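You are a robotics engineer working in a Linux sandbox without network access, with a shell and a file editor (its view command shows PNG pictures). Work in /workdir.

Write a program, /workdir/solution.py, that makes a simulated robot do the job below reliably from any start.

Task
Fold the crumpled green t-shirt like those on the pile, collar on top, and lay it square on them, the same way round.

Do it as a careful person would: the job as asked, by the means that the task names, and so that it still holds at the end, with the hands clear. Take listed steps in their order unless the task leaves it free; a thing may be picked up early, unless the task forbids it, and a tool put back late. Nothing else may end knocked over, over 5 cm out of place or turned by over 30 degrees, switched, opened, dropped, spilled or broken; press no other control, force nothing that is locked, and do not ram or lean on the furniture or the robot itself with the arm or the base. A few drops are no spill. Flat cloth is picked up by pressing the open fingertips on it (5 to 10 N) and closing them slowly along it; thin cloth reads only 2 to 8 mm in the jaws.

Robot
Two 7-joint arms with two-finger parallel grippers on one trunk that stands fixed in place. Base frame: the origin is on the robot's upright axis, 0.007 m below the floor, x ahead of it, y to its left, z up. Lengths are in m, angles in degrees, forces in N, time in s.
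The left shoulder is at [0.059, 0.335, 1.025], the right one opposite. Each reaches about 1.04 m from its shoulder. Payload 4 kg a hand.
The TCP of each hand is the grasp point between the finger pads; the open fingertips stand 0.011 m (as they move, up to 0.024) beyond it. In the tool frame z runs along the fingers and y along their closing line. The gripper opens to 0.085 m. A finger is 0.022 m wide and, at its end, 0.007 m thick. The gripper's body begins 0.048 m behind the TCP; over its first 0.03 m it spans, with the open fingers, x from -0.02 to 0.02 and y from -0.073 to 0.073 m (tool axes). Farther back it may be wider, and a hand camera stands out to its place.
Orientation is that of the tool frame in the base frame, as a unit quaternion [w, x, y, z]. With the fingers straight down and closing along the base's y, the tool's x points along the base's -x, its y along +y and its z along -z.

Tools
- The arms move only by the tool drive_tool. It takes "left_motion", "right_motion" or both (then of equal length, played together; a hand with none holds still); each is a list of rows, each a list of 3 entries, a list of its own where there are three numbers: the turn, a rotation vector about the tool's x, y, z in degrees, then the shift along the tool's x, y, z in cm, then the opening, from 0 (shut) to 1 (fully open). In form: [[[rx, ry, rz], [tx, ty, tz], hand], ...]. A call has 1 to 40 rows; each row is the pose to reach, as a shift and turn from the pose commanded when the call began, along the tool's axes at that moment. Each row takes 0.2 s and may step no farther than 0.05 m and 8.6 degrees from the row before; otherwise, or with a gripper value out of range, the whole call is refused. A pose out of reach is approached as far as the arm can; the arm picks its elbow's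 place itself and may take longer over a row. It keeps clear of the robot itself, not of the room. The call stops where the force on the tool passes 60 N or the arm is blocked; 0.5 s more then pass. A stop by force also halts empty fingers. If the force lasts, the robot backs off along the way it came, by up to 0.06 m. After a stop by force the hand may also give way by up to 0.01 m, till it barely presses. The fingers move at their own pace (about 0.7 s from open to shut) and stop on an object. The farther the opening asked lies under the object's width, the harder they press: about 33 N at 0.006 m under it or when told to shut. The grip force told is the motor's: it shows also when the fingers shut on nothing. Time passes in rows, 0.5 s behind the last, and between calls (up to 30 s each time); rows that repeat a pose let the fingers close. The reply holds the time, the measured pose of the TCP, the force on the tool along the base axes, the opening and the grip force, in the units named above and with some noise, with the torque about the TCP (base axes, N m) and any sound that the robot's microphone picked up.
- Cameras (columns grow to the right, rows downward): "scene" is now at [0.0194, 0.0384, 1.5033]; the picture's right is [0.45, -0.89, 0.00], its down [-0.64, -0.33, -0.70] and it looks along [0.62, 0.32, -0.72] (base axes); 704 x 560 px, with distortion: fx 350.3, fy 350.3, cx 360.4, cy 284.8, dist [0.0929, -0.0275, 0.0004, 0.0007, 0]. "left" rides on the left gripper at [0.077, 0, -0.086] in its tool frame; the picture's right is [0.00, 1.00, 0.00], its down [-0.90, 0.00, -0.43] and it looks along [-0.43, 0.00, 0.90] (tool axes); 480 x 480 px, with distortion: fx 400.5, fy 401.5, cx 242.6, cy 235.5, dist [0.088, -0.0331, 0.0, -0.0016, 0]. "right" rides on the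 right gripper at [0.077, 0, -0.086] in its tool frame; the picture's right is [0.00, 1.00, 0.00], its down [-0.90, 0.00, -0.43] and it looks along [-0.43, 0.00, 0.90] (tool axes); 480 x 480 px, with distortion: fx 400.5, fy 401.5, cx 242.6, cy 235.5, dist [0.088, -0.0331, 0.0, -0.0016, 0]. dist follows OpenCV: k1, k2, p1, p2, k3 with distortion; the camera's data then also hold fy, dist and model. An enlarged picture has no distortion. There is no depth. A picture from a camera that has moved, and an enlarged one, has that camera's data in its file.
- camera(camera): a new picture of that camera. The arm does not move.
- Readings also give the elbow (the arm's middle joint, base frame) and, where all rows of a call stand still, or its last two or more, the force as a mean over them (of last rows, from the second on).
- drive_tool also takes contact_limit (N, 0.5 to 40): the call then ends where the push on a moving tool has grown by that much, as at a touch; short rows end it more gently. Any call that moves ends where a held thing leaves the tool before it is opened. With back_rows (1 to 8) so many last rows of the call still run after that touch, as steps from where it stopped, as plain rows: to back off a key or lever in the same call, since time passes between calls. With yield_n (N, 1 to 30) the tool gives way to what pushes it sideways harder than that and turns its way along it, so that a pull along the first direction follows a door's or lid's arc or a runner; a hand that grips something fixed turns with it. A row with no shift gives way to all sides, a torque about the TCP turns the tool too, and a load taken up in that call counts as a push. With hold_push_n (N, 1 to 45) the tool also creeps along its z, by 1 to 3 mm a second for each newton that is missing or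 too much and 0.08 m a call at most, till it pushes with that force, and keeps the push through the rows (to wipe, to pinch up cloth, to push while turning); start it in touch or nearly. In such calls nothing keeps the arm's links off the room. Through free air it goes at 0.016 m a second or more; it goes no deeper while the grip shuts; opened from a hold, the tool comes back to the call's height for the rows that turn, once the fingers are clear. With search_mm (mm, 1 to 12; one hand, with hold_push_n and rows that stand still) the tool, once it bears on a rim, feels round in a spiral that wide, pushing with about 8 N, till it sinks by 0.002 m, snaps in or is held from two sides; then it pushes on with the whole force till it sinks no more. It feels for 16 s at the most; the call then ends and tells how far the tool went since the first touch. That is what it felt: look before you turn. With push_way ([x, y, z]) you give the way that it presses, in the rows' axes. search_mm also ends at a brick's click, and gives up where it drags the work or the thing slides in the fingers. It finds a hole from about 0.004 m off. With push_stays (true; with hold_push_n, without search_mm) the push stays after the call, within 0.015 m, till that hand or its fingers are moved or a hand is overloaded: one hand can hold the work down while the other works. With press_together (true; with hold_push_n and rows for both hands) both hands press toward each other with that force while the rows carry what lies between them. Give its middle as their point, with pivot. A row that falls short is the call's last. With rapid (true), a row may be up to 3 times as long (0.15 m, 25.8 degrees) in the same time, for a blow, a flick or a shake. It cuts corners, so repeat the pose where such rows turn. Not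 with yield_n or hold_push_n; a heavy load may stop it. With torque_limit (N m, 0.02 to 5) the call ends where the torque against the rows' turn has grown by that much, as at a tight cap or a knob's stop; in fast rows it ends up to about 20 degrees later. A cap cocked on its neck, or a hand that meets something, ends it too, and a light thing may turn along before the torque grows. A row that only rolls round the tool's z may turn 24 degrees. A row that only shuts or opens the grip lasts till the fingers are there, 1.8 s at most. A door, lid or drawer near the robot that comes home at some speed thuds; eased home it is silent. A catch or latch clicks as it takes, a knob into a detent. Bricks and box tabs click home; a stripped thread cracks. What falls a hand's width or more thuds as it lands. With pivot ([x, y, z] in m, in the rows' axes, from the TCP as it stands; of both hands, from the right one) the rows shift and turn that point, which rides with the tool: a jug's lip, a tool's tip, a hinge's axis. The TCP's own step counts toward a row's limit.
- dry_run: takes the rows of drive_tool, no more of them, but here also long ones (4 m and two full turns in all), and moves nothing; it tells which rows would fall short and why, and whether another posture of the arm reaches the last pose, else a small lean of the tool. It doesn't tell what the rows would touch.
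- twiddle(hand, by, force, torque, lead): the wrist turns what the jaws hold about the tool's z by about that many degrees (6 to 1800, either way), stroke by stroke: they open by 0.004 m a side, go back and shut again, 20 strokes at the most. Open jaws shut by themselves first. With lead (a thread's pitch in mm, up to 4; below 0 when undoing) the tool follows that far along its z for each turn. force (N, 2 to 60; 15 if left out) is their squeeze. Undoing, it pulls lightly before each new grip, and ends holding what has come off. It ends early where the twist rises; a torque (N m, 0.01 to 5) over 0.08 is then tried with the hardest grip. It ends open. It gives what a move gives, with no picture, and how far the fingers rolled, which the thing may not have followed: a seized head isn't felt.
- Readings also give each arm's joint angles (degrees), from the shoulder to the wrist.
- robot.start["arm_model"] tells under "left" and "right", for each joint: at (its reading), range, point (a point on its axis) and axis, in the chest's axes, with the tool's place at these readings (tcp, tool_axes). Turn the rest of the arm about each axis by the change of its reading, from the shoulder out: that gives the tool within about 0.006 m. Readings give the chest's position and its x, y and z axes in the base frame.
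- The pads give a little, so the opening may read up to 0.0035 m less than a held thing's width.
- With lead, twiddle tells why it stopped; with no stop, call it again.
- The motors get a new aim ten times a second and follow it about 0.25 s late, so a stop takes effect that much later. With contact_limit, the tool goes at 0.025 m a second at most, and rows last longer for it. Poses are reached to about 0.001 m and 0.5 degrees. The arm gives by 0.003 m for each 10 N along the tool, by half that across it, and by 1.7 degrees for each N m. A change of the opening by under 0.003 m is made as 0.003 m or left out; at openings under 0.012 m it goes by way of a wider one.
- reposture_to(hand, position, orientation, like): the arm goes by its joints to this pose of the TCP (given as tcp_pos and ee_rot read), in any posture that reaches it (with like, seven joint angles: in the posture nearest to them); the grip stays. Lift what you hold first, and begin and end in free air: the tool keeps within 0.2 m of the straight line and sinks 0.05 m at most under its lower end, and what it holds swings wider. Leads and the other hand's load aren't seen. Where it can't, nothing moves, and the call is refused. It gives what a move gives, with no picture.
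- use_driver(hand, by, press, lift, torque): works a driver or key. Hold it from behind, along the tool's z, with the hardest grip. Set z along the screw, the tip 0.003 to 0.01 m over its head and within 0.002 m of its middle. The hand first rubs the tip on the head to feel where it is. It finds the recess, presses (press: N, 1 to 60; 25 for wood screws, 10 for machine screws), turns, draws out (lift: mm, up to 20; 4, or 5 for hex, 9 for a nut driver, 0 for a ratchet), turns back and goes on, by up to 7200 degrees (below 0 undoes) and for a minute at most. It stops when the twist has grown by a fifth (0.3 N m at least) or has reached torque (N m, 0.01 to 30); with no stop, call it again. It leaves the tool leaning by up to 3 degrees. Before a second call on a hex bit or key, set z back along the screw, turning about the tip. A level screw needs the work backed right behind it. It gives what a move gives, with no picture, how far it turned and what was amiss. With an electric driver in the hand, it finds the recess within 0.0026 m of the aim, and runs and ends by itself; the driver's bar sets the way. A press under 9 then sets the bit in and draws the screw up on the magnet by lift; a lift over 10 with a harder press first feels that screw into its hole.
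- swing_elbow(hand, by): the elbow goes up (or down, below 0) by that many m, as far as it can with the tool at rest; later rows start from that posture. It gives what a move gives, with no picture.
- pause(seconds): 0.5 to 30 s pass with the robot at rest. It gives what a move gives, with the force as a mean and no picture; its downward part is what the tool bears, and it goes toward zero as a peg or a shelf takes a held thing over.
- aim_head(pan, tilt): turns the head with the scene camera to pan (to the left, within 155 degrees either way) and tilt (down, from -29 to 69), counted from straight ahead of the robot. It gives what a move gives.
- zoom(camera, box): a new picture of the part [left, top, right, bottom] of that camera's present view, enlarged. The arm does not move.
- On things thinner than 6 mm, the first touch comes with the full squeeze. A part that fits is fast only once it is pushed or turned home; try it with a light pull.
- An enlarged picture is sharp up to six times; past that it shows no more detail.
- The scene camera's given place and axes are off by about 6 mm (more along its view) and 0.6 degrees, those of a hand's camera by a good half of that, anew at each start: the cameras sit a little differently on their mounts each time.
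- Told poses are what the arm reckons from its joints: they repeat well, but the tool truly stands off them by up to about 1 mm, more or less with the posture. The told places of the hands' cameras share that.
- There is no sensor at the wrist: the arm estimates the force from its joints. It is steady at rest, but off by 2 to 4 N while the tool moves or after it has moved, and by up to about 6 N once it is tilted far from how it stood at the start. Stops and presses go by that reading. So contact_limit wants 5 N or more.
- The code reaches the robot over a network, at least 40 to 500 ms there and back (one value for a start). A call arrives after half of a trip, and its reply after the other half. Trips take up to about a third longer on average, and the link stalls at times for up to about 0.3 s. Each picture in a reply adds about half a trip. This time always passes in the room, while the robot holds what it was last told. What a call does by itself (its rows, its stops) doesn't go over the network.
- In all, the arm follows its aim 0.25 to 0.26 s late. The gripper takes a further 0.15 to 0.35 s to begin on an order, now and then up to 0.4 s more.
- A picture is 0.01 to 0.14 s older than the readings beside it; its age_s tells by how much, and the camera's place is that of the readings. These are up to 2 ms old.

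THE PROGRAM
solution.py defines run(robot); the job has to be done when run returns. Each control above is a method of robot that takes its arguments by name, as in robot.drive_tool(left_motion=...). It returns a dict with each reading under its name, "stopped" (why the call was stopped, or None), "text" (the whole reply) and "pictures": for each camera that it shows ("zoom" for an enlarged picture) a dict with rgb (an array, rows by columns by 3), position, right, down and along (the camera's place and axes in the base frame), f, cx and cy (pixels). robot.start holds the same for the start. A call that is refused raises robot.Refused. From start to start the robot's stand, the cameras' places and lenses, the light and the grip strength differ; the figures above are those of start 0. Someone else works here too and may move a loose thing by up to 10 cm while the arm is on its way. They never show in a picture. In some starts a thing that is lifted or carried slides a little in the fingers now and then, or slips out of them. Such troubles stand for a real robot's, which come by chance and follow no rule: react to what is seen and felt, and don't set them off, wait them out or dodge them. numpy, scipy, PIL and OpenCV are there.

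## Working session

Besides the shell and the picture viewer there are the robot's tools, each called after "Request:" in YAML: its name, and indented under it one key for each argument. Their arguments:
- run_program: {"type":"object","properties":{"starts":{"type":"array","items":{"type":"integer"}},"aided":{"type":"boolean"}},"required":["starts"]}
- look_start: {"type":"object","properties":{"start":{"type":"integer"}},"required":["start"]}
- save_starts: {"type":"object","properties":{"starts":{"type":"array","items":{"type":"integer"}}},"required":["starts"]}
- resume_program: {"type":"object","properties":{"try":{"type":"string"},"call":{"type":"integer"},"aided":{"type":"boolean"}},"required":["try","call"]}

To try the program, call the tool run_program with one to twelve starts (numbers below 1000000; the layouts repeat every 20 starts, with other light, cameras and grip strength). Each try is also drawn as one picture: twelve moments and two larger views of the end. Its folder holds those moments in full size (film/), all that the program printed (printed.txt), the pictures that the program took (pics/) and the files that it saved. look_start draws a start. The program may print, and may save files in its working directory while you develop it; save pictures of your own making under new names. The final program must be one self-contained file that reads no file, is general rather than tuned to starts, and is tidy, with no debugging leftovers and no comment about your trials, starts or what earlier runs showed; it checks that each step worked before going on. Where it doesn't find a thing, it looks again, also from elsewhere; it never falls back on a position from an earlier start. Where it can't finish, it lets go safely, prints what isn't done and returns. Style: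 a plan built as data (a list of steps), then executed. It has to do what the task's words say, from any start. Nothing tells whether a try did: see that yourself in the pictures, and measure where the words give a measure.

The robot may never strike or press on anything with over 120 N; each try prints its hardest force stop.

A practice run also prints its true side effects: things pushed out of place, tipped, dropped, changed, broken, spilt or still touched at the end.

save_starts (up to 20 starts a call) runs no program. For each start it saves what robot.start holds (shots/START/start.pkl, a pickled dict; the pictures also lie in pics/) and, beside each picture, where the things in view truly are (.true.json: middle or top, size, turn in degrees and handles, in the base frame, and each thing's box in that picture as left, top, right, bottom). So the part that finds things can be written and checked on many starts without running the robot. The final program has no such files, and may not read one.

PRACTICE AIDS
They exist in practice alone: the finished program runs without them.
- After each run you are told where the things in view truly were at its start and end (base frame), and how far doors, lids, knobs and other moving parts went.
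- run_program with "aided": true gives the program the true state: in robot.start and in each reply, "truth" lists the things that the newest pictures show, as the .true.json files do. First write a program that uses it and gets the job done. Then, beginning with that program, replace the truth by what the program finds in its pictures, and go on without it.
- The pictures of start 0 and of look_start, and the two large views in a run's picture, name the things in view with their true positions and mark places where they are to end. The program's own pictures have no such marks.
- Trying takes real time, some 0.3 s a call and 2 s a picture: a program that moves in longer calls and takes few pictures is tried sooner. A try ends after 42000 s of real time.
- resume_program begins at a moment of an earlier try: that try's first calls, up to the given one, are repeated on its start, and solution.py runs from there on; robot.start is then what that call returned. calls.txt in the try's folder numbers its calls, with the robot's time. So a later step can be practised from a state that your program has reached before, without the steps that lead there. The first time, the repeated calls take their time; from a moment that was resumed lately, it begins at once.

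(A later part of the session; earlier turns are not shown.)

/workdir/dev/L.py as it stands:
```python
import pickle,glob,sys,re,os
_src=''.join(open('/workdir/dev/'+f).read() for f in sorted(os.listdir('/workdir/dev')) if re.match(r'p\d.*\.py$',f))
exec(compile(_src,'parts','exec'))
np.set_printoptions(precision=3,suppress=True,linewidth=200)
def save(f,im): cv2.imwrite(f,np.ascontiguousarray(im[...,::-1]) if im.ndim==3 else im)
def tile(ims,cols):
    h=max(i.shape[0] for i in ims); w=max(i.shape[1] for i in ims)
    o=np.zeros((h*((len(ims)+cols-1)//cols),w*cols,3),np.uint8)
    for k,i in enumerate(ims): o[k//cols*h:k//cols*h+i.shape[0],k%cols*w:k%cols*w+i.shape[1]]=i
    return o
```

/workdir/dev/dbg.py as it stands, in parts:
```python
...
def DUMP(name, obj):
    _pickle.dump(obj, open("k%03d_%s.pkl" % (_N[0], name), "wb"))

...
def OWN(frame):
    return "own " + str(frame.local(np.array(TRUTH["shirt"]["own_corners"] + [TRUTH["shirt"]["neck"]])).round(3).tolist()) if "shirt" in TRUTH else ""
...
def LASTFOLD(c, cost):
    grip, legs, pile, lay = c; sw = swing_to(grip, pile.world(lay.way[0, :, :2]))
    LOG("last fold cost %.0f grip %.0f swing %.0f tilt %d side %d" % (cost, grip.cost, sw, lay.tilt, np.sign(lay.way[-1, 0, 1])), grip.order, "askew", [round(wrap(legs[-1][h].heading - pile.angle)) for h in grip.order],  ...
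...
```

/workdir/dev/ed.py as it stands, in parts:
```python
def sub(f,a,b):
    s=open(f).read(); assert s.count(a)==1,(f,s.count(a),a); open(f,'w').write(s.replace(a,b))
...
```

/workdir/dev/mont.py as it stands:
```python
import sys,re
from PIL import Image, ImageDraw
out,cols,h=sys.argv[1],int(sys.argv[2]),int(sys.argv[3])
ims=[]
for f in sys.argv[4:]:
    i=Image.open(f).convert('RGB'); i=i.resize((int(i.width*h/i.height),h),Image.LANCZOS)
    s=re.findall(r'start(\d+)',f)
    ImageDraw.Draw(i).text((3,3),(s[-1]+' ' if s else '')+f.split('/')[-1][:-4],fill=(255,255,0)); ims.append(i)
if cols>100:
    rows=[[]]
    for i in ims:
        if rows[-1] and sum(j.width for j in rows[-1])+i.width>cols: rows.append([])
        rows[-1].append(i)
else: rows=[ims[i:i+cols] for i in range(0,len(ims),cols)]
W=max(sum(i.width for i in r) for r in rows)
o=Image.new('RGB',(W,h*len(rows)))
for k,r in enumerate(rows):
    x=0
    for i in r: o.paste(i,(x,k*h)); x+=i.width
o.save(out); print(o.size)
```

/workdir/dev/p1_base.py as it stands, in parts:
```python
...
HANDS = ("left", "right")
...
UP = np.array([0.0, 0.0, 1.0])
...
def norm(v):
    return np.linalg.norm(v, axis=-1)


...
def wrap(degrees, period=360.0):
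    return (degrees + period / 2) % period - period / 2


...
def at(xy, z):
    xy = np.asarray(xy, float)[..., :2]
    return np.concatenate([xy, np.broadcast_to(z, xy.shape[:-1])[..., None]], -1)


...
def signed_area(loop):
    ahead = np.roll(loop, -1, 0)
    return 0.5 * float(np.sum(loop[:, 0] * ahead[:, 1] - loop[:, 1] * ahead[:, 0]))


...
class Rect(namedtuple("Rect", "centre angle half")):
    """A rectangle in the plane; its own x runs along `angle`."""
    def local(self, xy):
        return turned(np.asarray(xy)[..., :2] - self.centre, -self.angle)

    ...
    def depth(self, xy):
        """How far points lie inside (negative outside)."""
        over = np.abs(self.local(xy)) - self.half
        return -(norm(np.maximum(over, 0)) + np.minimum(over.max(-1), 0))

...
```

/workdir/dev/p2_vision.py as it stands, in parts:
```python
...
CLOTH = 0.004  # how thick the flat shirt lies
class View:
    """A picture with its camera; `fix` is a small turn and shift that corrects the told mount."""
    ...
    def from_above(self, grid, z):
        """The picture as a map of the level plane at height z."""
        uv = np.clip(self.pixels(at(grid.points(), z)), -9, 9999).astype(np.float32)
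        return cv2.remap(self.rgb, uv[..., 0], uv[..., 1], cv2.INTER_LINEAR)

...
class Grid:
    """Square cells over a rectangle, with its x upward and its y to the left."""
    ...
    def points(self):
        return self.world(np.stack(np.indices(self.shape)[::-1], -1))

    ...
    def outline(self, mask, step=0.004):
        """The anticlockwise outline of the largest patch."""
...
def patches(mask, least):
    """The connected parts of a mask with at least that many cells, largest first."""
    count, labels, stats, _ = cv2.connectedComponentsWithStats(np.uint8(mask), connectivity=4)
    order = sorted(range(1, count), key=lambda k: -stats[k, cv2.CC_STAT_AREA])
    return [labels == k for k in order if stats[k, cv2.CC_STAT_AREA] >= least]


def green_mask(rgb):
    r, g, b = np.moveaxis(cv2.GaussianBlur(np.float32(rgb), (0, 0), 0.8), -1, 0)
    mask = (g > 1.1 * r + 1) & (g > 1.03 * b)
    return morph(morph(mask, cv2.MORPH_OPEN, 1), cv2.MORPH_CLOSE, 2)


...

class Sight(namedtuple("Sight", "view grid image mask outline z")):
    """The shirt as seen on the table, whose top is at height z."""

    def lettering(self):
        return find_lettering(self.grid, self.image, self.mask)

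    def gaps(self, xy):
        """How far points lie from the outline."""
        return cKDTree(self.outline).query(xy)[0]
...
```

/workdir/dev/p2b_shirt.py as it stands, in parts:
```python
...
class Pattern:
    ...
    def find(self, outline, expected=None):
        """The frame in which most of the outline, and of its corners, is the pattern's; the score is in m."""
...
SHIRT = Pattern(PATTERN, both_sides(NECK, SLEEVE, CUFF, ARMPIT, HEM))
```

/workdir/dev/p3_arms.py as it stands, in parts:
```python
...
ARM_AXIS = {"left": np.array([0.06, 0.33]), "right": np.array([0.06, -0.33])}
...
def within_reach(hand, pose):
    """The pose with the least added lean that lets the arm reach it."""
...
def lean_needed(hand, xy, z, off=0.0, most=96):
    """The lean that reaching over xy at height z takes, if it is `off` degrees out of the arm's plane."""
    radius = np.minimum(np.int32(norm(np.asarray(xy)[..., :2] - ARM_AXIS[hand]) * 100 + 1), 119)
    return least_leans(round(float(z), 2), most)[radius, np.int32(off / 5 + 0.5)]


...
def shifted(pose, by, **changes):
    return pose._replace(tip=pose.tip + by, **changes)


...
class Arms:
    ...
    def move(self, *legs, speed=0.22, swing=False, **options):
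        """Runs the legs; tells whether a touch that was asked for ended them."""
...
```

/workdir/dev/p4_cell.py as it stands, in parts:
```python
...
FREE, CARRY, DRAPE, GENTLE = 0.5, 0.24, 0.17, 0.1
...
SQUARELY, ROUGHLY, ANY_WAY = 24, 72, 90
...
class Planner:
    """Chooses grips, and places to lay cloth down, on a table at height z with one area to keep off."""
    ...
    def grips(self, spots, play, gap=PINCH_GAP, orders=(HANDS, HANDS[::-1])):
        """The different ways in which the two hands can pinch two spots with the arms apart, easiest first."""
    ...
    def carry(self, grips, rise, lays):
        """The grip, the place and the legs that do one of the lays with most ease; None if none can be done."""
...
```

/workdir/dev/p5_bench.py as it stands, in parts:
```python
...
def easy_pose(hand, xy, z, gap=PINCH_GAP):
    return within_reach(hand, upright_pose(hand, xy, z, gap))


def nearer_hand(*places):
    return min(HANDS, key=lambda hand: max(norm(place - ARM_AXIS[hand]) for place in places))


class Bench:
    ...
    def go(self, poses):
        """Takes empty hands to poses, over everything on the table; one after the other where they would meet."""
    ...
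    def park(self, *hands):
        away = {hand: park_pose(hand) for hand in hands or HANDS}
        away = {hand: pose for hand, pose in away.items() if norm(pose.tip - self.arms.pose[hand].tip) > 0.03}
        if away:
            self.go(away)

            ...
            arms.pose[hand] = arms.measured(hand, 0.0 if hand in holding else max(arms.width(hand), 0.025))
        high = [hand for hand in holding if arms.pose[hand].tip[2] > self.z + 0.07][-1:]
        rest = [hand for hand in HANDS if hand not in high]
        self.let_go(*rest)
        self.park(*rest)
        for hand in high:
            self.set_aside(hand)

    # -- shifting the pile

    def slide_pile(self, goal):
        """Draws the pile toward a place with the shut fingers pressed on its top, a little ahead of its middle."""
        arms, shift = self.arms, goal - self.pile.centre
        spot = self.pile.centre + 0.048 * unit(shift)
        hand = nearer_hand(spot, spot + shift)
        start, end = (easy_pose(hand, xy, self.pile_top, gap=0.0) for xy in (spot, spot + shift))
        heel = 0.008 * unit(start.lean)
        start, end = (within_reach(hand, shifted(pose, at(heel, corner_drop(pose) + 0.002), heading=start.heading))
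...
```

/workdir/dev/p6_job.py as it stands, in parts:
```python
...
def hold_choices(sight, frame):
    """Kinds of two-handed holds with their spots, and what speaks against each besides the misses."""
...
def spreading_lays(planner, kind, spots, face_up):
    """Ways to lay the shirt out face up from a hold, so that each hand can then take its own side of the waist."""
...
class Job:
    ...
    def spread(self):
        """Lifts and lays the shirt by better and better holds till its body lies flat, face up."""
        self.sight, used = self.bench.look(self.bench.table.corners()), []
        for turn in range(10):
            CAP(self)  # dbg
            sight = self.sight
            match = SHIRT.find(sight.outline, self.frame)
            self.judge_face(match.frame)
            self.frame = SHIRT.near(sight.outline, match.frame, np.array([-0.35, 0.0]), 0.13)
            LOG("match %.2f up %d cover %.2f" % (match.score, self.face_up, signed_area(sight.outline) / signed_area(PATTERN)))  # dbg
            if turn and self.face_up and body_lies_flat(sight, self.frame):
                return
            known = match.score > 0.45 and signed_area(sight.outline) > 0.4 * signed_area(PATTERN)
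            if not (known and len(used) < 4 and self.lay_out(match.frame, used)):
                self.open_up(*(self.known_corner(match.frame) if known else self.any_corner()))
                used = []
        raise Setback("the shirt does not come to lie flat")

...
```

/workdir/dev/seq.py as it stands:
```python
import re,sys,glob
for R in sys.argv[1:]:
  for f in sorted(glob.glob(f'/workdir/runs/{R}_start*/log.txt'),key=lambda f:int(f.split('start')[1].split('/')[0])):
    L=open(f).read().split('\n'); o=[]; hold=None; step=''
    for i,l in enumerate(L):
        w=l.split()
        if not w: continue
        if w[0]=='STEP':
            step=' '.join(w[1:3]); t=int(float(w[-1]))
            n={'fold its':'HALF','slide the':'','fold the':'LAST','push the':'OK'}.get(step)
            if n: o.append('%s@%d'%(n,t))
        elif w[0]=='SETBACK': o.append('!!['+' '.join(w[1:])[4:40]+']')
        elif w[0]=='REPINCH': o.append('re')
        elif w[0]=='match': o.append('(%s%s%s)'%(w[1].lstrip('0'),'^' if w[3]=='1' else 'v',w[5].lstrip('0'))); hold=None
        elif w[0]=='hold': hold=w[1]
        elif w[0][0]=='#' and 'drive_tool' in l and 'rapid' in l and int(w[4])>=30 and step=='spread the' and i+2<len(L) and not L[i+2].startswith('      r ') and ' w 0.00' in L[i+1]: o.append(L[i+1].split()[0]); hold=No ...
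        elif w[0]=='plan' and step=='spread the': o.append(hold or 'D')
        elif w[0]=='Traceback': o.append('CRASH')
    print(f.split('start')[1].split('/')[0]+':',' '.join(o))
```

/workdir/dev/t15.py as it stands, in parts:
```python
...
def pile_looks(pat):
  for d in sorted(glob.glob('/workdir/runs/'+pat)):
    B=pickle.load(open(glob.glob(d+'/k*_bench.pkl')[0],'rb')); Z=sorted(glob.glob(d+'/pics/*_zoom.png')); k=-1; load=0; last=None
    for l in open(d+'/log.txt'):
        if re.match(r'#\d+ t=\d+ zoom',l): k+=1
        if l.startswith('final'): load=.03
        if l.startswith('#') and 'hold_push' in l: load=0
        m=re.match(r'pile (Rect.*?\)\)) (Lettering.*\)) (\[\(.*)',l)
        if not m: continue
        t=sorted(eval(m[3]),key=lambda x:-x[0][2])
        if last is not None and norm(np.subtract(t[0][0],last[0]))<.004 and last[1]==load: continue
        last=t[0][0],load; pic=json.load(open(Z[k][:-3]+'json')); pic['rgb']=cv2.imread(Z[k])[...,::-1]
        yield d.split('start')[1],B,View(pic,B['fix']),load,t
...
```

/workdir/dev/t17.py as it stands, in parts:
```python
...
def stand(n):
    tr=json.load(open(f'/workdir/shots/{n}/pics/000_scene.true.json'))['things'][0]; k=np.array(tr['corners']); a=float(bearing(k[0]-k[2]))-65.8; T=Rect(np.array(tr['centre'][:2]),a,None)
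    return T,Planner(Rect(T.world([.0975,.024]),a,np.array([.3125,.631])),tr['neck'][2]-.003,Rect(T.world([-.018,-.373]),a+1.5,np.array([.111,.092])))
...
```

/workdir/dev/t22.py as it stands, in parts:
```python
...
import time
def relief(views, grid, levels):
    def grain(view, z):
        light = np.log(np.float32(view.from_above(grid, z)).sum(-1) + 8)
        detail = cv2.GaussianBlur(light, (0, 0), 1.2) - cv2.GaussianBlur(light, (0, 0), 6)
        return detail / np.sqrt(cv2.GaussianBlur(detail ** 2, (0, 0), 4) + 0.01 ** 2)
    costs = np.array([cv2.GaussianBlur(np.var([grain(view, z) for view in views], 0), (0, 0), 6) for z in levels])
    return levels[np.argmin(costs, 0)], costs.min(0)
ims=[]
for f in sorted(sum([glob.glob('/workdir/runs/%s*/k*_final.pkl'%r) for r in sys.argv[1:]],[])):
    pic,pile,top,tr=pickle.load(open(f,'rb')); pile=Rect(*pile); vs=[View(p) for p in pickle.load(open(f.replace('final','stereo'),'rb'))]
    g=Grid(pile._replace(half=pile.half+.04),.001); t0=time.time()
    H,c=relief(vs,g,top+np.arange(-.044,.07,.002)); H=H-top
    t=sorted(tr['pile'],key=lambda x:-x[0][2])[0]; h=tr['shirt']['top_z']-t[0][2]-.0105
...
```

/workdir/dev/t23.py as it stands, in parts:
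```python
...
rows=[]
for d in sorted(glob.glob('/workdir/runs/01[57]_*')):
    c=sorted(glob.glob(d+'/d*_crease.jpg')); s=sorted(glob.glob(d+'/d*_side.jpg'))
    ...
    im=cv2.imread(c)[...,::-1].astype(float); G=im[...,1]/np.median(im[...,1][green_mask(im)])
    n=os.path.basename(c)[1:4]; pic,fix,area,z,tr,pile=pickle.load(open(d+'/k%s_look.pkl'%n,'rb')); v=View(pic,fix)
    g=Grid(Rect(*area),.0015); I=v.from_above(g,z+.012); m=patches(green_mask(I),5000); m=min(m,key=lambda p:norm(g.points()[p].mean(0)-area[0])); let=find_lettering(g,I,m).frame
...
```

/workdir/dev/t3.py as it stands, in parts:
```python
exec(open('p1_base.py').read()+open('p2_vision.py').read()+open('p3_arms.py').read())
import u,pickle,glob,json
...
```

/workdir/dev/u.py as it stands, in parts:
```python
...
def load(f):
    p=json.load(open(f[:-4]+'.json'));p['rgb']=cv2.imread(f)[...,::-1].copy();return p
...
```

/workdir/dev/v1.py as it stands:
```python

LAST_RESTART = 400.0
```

View /tmp/b.jpg

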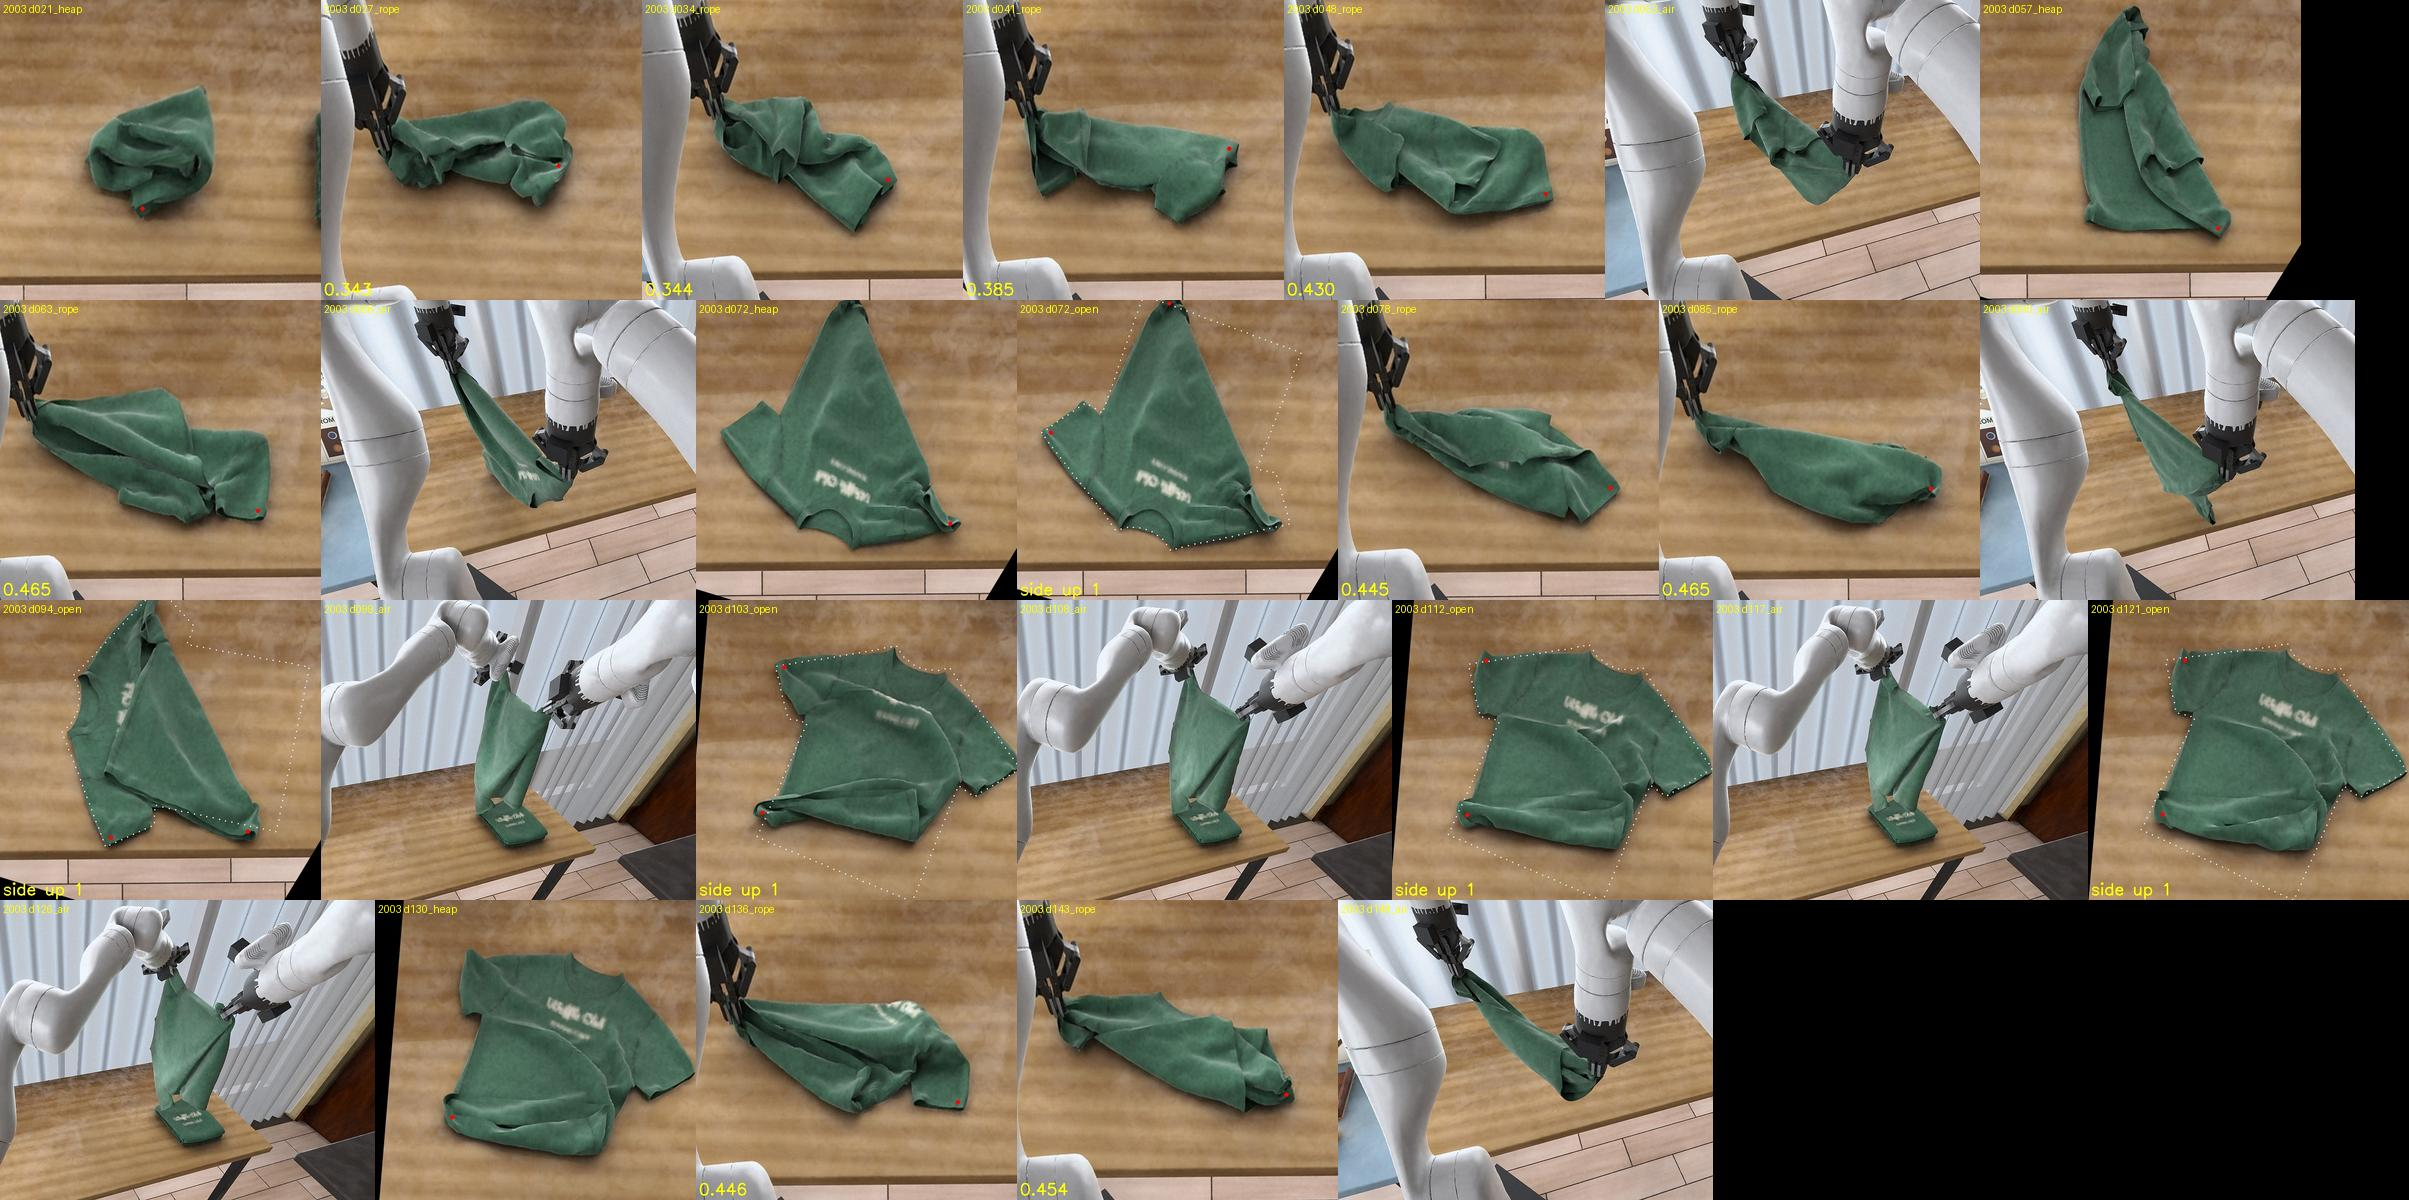

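```bash
cd /workdir/dev; cat > t24.py <<'EOF'
from L import *
LOG=lambda *a: print('   ',*a)
SHOW=DUMP=lambda *a,**k: None
d='/workdir/runs/'+sys.argv[1]
B=pickle.load(open(glob.glob(d+'/k*_bench.pkl')[0],'rb')); table=Rect(*B['table']); pile=Rect(*B['pile']); print(table,pile,B['z'])
print('shoulders in table frame',{h:table.local(ARM_AXIS[h]) for h in HANDS})
P=Planner(table,B['z'],pile)
for n in sys.argv[2:]:
    pic,fix,area,z,tr,pl=pickle.load(open(d+'/k%s_look.pkl'%n,'rb')); v=View(pic,fix); g=Grid(Rect(*area),.0015); I=v.from_above(g,z+CLOTH); m=patches(green_mask(I)&(pile.depth(g.points())<-.04),5000)[0]
    s=Sight(v,g,I,m,g.outline(m),z); fr=SHIRT.find(s.outline).frame
    kind,spots,_=hold_choices(s,fr)[0]; pair=np.array([p.xy for p in spots])
    print(n,pair,[[round(norm(p-ARM_AXIS[h]),2) for p in pair] for h in HANDS]); G=P.grips(pair,ANY_WAY,.03); print([(round(x.cost),x.order) for x in G])
    c=P.carry(G,at(0.5*(s.outline.mean(0)-pair.mean(0)),.25),spreading_lays(P,kind,spots,True)); print(bool(c))
print([ (r,lean_needed('left',ARM_AXIS['left']+[r,0],B['z'])) for r in np.arange(.7,1.1,.03).round(2)])
EOF
python t24.py 017_start2003 072 094 103 130; cat t17.py | head -30
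```

```text
Rect(centre=array([0.718, 0.442]), angle=np.float64(50.0), half=array([0.304, 0.616])) Rect(centre=array([0.951, 0.104]), angle=np.float64(50.16259032596337), half=array([0.11 , 0.092])) 0.7452426078573522
shoulders in table frame {'left': array([-0.508,  0.432]), 'right': array([-1.014,  0.008])}
072 [[0.619 0.212]
 [0.443 0.535]] [[np.float64(0.57), np.float64(0.43)], [np.float64(0.78), np.float64(0.95)]]
[(12, ('right', 'left')), (45, ('left', 'right'))]
from L import *
import json
def stand(n):
    tr=json.load(open(f'/workdir/shots/{n}/pics/000_scene.true.json'))['things'][0]; k=np.array(tr['corners']); a=float(bearing(k[0]-k[2]))-65.8; T=Rect(np.array(tr['centre'][:2]),a,None)
    return T,Planner(Rect(T.world([.0975,.024]),a,np.array([.3125,.631])),tr['neck'][2]-.003,Rect(T.world([-.018,-.373]),a+1.5,np.array([.111,.092])))
if __name__=='__main__':
  for n in sys.argv[1:]:
    T,P=stand(n); l=P.lane(.54); print(n,*[(h[0],T.local(l[h]).round(2).tolist(),int(lean_needed(h,l[h],P.z)),int(lean_needed(h,l[OTHER[h]],P.z+.6))) for h in HANDS])Traceback (most recent call last):
  File "/workdir/dev/t24.py", line 13, in <module>
    c=P.carry(G,at(0.5*(s.outline.mean(0)-pair.mean(0)),.25),spreading_lays(P,kind,spots,True)); print(bool(c))
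  File "parts", line 893, in carry
NameError: name 'LOG' is not defined
```

```bash
cd /workdir/dev; cat >> L.py <<'EOF'
def LOG(*a):
    if os.environ.get('V'): print('   ',*a)
def SHOW(*a,**k): pass
DUMP=LASTFOLD=OWN=SHOW
EOF
V=1 python t24.py 017_start2003 072 094 103 130; python - <<'EOF'
from t17 import *
R=[]
for n in sorted(int(x) for x in os.listdir('/workdir/shots')):
    T,P=stand(n); R.append((round(wrap(T.angle)),n,P.table.local(ARM_AXIS['left']).round(2).tolist(),P.table.local(ARM_AXIS['right']).round(2).tolist()))
R.sort(key=lambda r:r[3][0])
for k in range(0,len(R),3): print(' | '.join('%3d %4d L%s R%s'%r for r in R[k:k+3]))
EOF
```

```text
Rect(centre=array([0.718, 0.442]), angle=np.float64(50.0), half=array([0.304, 0.616])) Rect(centre=array([0.951, 0.104]), angle=np.float64(50.16259032596337), half=array([0.11 , 0.092])) 0.7452426078573522
shoulders in table frame {'left': array([-0.508,  0.432]), 'right': array([-1.014,  0.008])}
072 [[0.619 0.212]
 [0.443 0.535]] [[np.float64(0.57), np.float64(0.43)], [np.float64(0.78), np.float64(0.95)]]
[(12, ('right', 'left')), (45, ('left', 'right'))]
    rejected cost 227 -24 room 0.018 False
    rejected cost 236 -24 room 0.018 False
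False
094 [[0.428 0.371]
 [0.713 0.609]] [[np.float64(0.37), np.float64(0.71)], [np.float64(0.79), np.float64(1.14)]]
[(15, ('right', 'left'))]
    rejected cost 474 48 room 0.022 False
    rejected cost 488 48 room 0.022 False
False
103 [[0.681 0.666]
 [0.853 0.325]] [[np.float64(0.71), np.float64(0.79)], [np.float64(1.17), np.float64(1.03)]]
[]
False
130 [[0.655 0.682]
 [0.82  0.341]] [[np.float64(0.69), np.float64(0.76)], [np.float64(1.17), np.float64(1.01)]]
[]
False
[(np.float64(0.7), np.float64(0.0)), (np.float64(0.73), np.float64(6.0)), (np.float64(0.76), np.float64(12.0)), (np.float64(0.79), np.float64(15.0)), (np.float64(0.82), np.float64(21.0)), (np.float64(0.85), np.float64(24.0)), (np.float64(0.88), np.float64(30.0)), (np.float64(0.91), np.float64(36.0)), (np.float64(0.94), np.float64(45.0)), (np.float64(0.97), np.float64(54.0)), (np.float64(1.0), np.float64(69.0)), (np.float64(1.03), np.float64(500.0)), (np.float64(1.06), np.float64(500.0)), (np.float64(1.09), np.float64(500.0))]
 51   12 L[-0.52, 0.43] R[-1.03, 0.01] |  51 1012 L[-0.52, 0.43] R[-1.03, 0.01] |  51 2012 L[-0.52, 0.43] R[-1.03, 0.01]
 51    3 L[-0.51, 0.43] R[-1.02, 0.01] |  51   23 L[-0.51, 0.43] R[-1.02, 0.01] |  51 2003 L[-0.51, 0.43] R[-1.02, 0.01]
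 48    4 L[-0.52, 0.44] R[-1.01, -0.0] |  51   17 L[-0.5, 0.44] R[-1.01, 0.02] |  48   18 L[-0.52, 0.45] R[-1.01, 0.01]
 48  104 L[-0.52, 0.44] R[-1.01, -0.0] |  48 2004 L[-0.52, 0.44] R[-1.01, -0.0] |  50 2017 L[-0.5, 0.44] R[-1.01, 0.02]
 48    0 L[-0.51, 0.46] R[-1.0, 0.01] |  49    6 L[-0.5, 0.46] R[-1.0, 0.03] |  51    8 L[-0.49, 0.44] R[-1.0, 0.03]
 50    9 L[-0.5, 0.44] R[-1.0, 0.01] |  40   16 L[-0.57, 0.48] R[-1.0, -0.03] |  48   20 L[-0.51, 0.46] R[-1.0, 0.01]
 49  106 L[-0.5, 0.46] R[-1.0, 0.03] |  48 2000 L[-0.51, 0.46] R[-1.0, 0.01] |  49 2006 L[-0.5, 0.46] R[-1.0, 0.03]
 49 2015 L[-0.5, 0.46] R[-1.0, 0.03] |  40 2016 L[-0.57, 0.48] R[-1.0, -0.03] |  48 2013 L[-0.5, 0.45] R[-0.99, 0.01]
 40    7 L[-0.56, 0.59] R[-0.98, 0.08] |  40   27 L[-0.56, 0.29] R[-0.98, -0.22] |  40  107 L[-0.56, 0.59] R[-0.98, 0.08]
 40 2007 L[-0.56, 0.29] R[-0.98, -0.22] |   4   15 L[-0.86, 0.36] R[-0.9, -0.3] |   4   19 L[-0.77, 0.33] R[-0.82, -0.33]
  4 2019 L[-0.77, 0.33] R[-0.82, -0.33] |   6 2008 L[-0.74, 0.35] R[-0.81, -0.3] |   6  103 L[-0.71, 0.58] R[-0.77, -0.07]
  3 2018 L[-0.72, 0.6] R[-0.77, -0.06] |   6  108 L[-0.69, 0.5] R[-0.76, -0.15] |   0    5 L[-0.74, 0.58] R[-0.75, -0.08]
  3   13 L[-0.71, 0.6] R[-0.75, -0.06] |   0   14 L[-0.74, 0.38] R[-0.75, -0.28] |   1   34 L[-0.74, 0.58] R[-0.75, -0.08]
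  0  105 L[-0.74, 0.58] R[-0.75, -0.08] |   5 1009 L[-0.7, 0.59] R[-0.75, -0.07] |   0 2005 L[-0.74, 0.58] R[-0.75, -0.08]
  5 2009 L[-0.7, 0.59] R[-0.75, -0.07] |   1 2014 L[-0.74, 0.58] R[-0.75, -0.08] |  -5   36 L[-0.8, 0.6] R[-0.74, -0.06]
 -2    1 L[-0.76, 0.61] R[-0.73, -0.05] |  -2   10 L[-0.75, 0.59] R[-0.73, -0.07] |  -2   21 L[-0.76, 0.61] R[-0.73, -0.05]
 -5   47 L[-0.78, 0.61] R[-0.73, -0.05] |  -2  101 L[-0.76, 0.61] R[-0.73, -0.05] |  -2 1010 L[-0.75, 0.59] R[-0.73, -0.07]
 -2 2001 L[-0.76, 0.61] R[-0.73, -0.05] |  -2 2010 L[-0.75, 0.59] R[-0.73, -0.07] |  -2    2 L[-0.74, 0.61] R[-0.72, -0.05]
 -2   11 L[-0.74, 0.6] R[-0.72, -0.06] |  -2   22 L[-0.74, 0.61] R[-0.72, -0.05] |  -2  102 L[-0.74, 0.61] R[-0.72, -0.05]
 -2 1011 L[-0.74, 0.6] R[-0.72, -0.06] |  -2 2002 L[-0.74, 0.61] R[-0.72, -0.05] |  -2 2011 L[-0.74, 0.6] R[-0.72, -0.06]
```

```bash
cd /workdir/dev; for r in 013 014 015; do echo == $r; python seq.py $r | cut -c1-260; done; d=../runs/017_start2000;  python mont.py /tmp/b.jpg 7 300 $(ls $d/d*_{heap,rope,open,air,flat}.jpg | sort | head -23)
```

```text
== 013
0: (.42v.26) r r l D (1.02v.70) top (1.40^.83) HALF@174 !![pile cannot be made out] !![pile cannot be made out] !![pile cannot be made out] !![pile cannot be made out] !![pile cannot be made out] !![pile cannot be made out] !![pile cannot be made out] !![pile 
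1: (.40v.26) r r D (.82^.60) top (.92^.79) HALF@126 LAST@172 !![shirt does not lie square on the pil] (.43v.29) r r D (.88^.71) top
2: (.39v.26) r r D (.68^.48) side (1.76^1.01) HALF@146 LAST@198 OK@245
3: (.43v.27) r r l r D (.54v.48) top (.99^.84) HALF@202 !![pile cannot be made out] !![pile cannot be made out] !![pile cannot be made out]
5: (.39v.26) r r D (.88v.57) top (1.09^.71) side (1.05^.87) HALF@181 !![chest does not lie smooth on top] (.49v.53) l r D (1.10^.77) top (1.26^1.04) HALF@323 LAST@375 OK@424
7: (.46v.28) r r l D (1.13^.72) side (1.52^.97) HALF@171 LAST@225 OK@272
10: (.39v.26) r r D (.87v.72) top (1.14^.86) HALF@146 LAST@199 OK@246
12: (.47v.27) r r D (.32^.45) l r D (.30^.40) r r l D (.58^.58) r D (1.15v.77) top
13: (.40v.27) r r D (1.02^.61) top (.98^.84) HALF@137 LAST@187 !![shirt does not lie square on the pil] (.33v.25) r r l r D
14: (.37v.26) r r l D (.91v.69) top (1.04^.87) HALF@158 LAST@206 !![chest does not lie smooth on top of ] (.45v.27) r r l r D
15: (.37v.28) r !![1 steps farther than a row can; noth] (.31v.24) l r D (.99v.70) top (1.00^.93) HALF@181 !![ve was stopped: stopped in row 17 (r] (.45^.53) r !![1 steps farther than a row can; noth] (.31^.24) l r l D
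19: (.36v.26) r r l D (.35v.51) r D (.36v.54) r D (1.15v.65) side (.88^.82) side (.72^.76) side (1.21^.89) HALF@297 LAST@343 OK@389
== 014
0: 
3: 
4: 
5: 
7: CRASH
8: 
9: 
15: 
16: 
19: 
== 015
0: (.42v.26) l l l l D (.72v.65) top (1.19^.77) top (1.00^.79) HALF@199 LAST@252 OK@448
1: (.40v.26) r r l r D (.39v.43) r r l D (.49v.51) side (1.13^.97) HALF@254 LAST@306 OK@471
2: (.39v.26) r r D (1.06v.77) top (1.18^.83) HALF@140 LAST@193 OK@387
3: (.42v.27) l l l l D (.75v.63) top (1.14^.84) HALF@187 LAST@239 OK@436
5: (.40v.26) r r l r D (1.00v.66) top (1.17^.78) side (1.46^1.00) HALF@230 LAST@283 re OK@485
7: (.44v.28) r r D (1.03v.74) top (1.12^.83) HALF@146 LAST@199 OK@403 !![pile cannot be made out]
12: (.44v.27) l l l !![hands cannot lay the shirt out from ] (.51v.41) l D (1.00v.73) top (1.21^.81) HALF@191 LAST@242 OK@440
14: (.37v.26) r r l D (.47v.59) side (.70^.46) hem (.77^.78) top (.98^.87) HALF@225 LAST@276 OK@473
15: (.37v.28) r r D (.46v.46) r D (.89^.64) top (1.17^.91) HALF@180 re re re !![fingers get too little cloth] (1.26^.85) top (1.23^1.01) HALF@253 re re !![hands cannot take the shirt to the p]
16: (.40v.26) r r D (.39v.38) r D (.93v.75) top (1.05^.81) HALF@174 LAST@220 OK@415
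19: (.36v.26) r r D (.55v.52) top (.78^.68) side (1.07^.84) HALF@160 LAST@209 OK@381
27: (.38v.26) l l D (.38v.60) l D (1.12^.77) side (1.43^.97) HALF@176 !![pile cannot be made out] (.34v.43) l l D (.39v.44) l l D
(2409, 1200)
```

View /tmp/b.jpg

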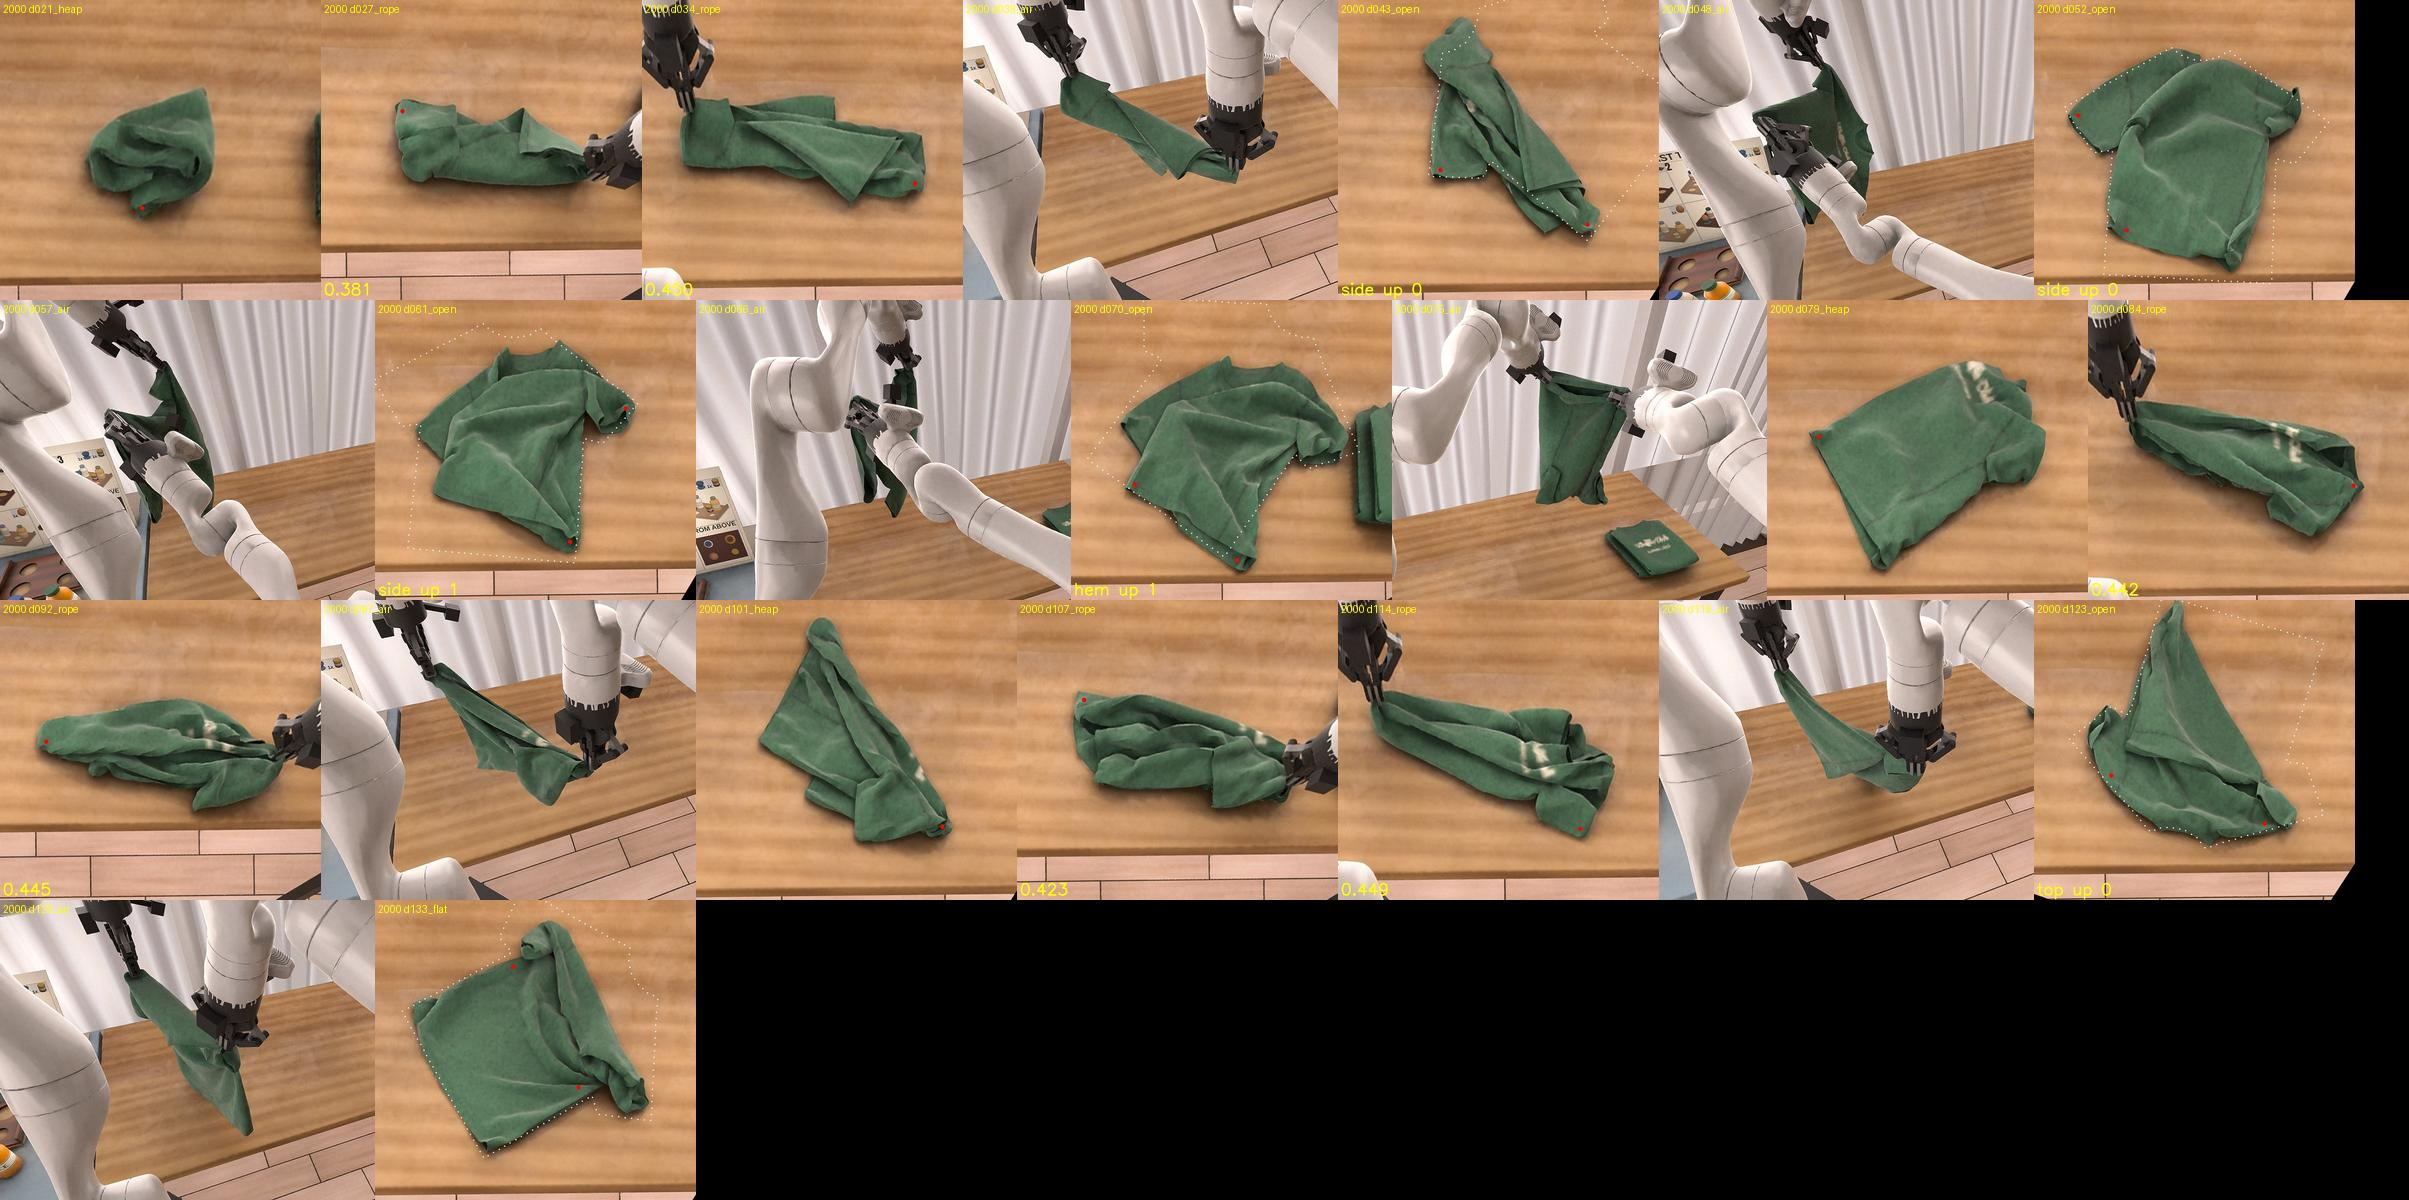

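```bash
cd /workdir/dev; mkdir -p old/017; cp p[0-9]*.py dbg.py v1.py old/017/; cat ed.py; cat ft.sh; grep -n "def \|camera" fake.py | head -40; cat > /tmp/e.py <<'EOF'
from ed import *
sub('p2_vision.py','''class Sight(namedtuple(''','''def relief(views, grid, levels):
    """For each cell, the level at which the grain of the cloth agrees best between several views."""
    def grain(view, z):
        light = np.log(np.float32(view.from_above(grid, z)).sum(-1) + 8)
        detail = cv2.GaussianBlur(light, (0, 0), 1.2) - cv2.GaussianBlur(light, (0, 0), 6)
        return detail / np.sqrt(cv2.GaussianBlur(detail ** 2, (0, 0), 4) + 1e-4)

    discord = [cv2.GaussianBlur(np.var([grain(view, z) for view in views], 0), (0, 0), 6) for z in levels]
    return levels[cv2.medianBlur(np.uint8(np.argmin(discord, 0)), 15)]


class Sight(namedtuple(''')
sub('p5_bench.py','''    # -- shifting the pile
''','''    def press_down(self, spots):
        """Presses the shirt on the pile down at some spots."""
        hand = nearer_hand(*spots)
        poses = [easy_pose(hand, spot, self.pile_top + 0.065, gap=0.0) for spot in spots]
        self.go({hand: poses[0]})
        for pose in poses:
            low = within_reach(hand, shifted(pose, -0.075 * UP))
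            self.arms.move({hand: pose}, {hand: shifted(low, 0.035 * UP)}, speed=GENTLE)
            self.arms.move({hand: low}, speed=0.025, contact_limit=7)
            LOG("pressed to %.3f" % (self.arms.pose[hand].tip[2] - self.pile_top))  # dbg
            self.arms.move({hand: pose}, speed=GENTLE)
        self.park()

    # -- shifting the pile
''')
sub('p6_job.py','signed_area(sight.outline) > 0.4 * signed_area','signed_area(sight.outline) > 0.45 * signed_area')
EOF
python /tmp/e.py 2>&1 || PYTHONPATH=. python /tmp/e.py
```

```text
def sub(f,a,b):
    s=open(f).read(); assert s.count(a)==1,(f,s.count(a),a); open(f,'w').write(s.replace(a,b))
def between(f,a,b,new):
    s=open(f).read(); i=s.index(a); j=s.index(b,i); open(f,'w').write(s[:i]+new+s[j:])
export OMP_NUM_THREADS=1
FS=${FS:-"1 3"}
for F in $FS; do FLIP=$F python fake.py "$@" > /tmp/ft$F.txt & done; wait
for F in $FS; do grep -v "^The shirt lies\|clock" /tmp/ft$F.txt | cut -c1-60 | tr '\n' ' '; echo; for n in "$@"; do echo -n "$n: "; cat /tmp/fake${F}_start$n/log.txt | awk '$1=="hold"{printf "<%s ",$2}$1=="SETBACK"{printf "SB "}$1=="at"{printf "@%s | ",$2}$1=="plan"&&$2=="time"{printf "t%.0f ",$3;next}$1=="plan"{printf "#%s c%s sk%d g%s T%d ",$2,$4,$6,$NF,$(NF-2)}$1=="last"{l=sprintf("LF c%s g%s sw%s T%s s%s",$4,$6,$8,$10,$12)}$1=="STEP"&&$2=="have"&&$3=="it"{printf "%s %s ",l,p}$1=="pile"{p=$NF}$1=="push"{printf "push %.0f %s short %.3f ",$2,$3,$NF}' | cut -c1-300; echo; done | grep .; done
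6:    def __init__(s, n):
10:    def rep(s, **k): return {**s.st, **k}
11:    def reposture_to(s, hand, position, orientation, like=None):
13:    def camera(s, camera): return s.rep(pictures=s.start['pictures'])
14:    def pause(s, seconds): return s.rep()
15:    def zoom(s, camera, box): return s.rep(pictures={'zoom': s.paint or s.start['pictures']['scene']})
16:    def drive_tool(s, rapid=False, contact_limit=None, hold_push_n=None, push_way=None, **k):
30:def play(n):
36:    def survey(b):
44:    def paint(poly, frame=None):
52:    def trail2(b, h, **k):
54:    def plan2(*a):
56:    def carry2(b, s, p, *a):
74:    def find_pile(b, near, load=0): b.pile = b.top_shirt = b.pile._replace(centre=near); g['LOG']('pile at', f.T.local(near))
Traceback (most recent call last):
  File "/tmp/e.py", line 1, in <module>
    from ed import *
ModuleNotFoundError: No module named 'ed'
```

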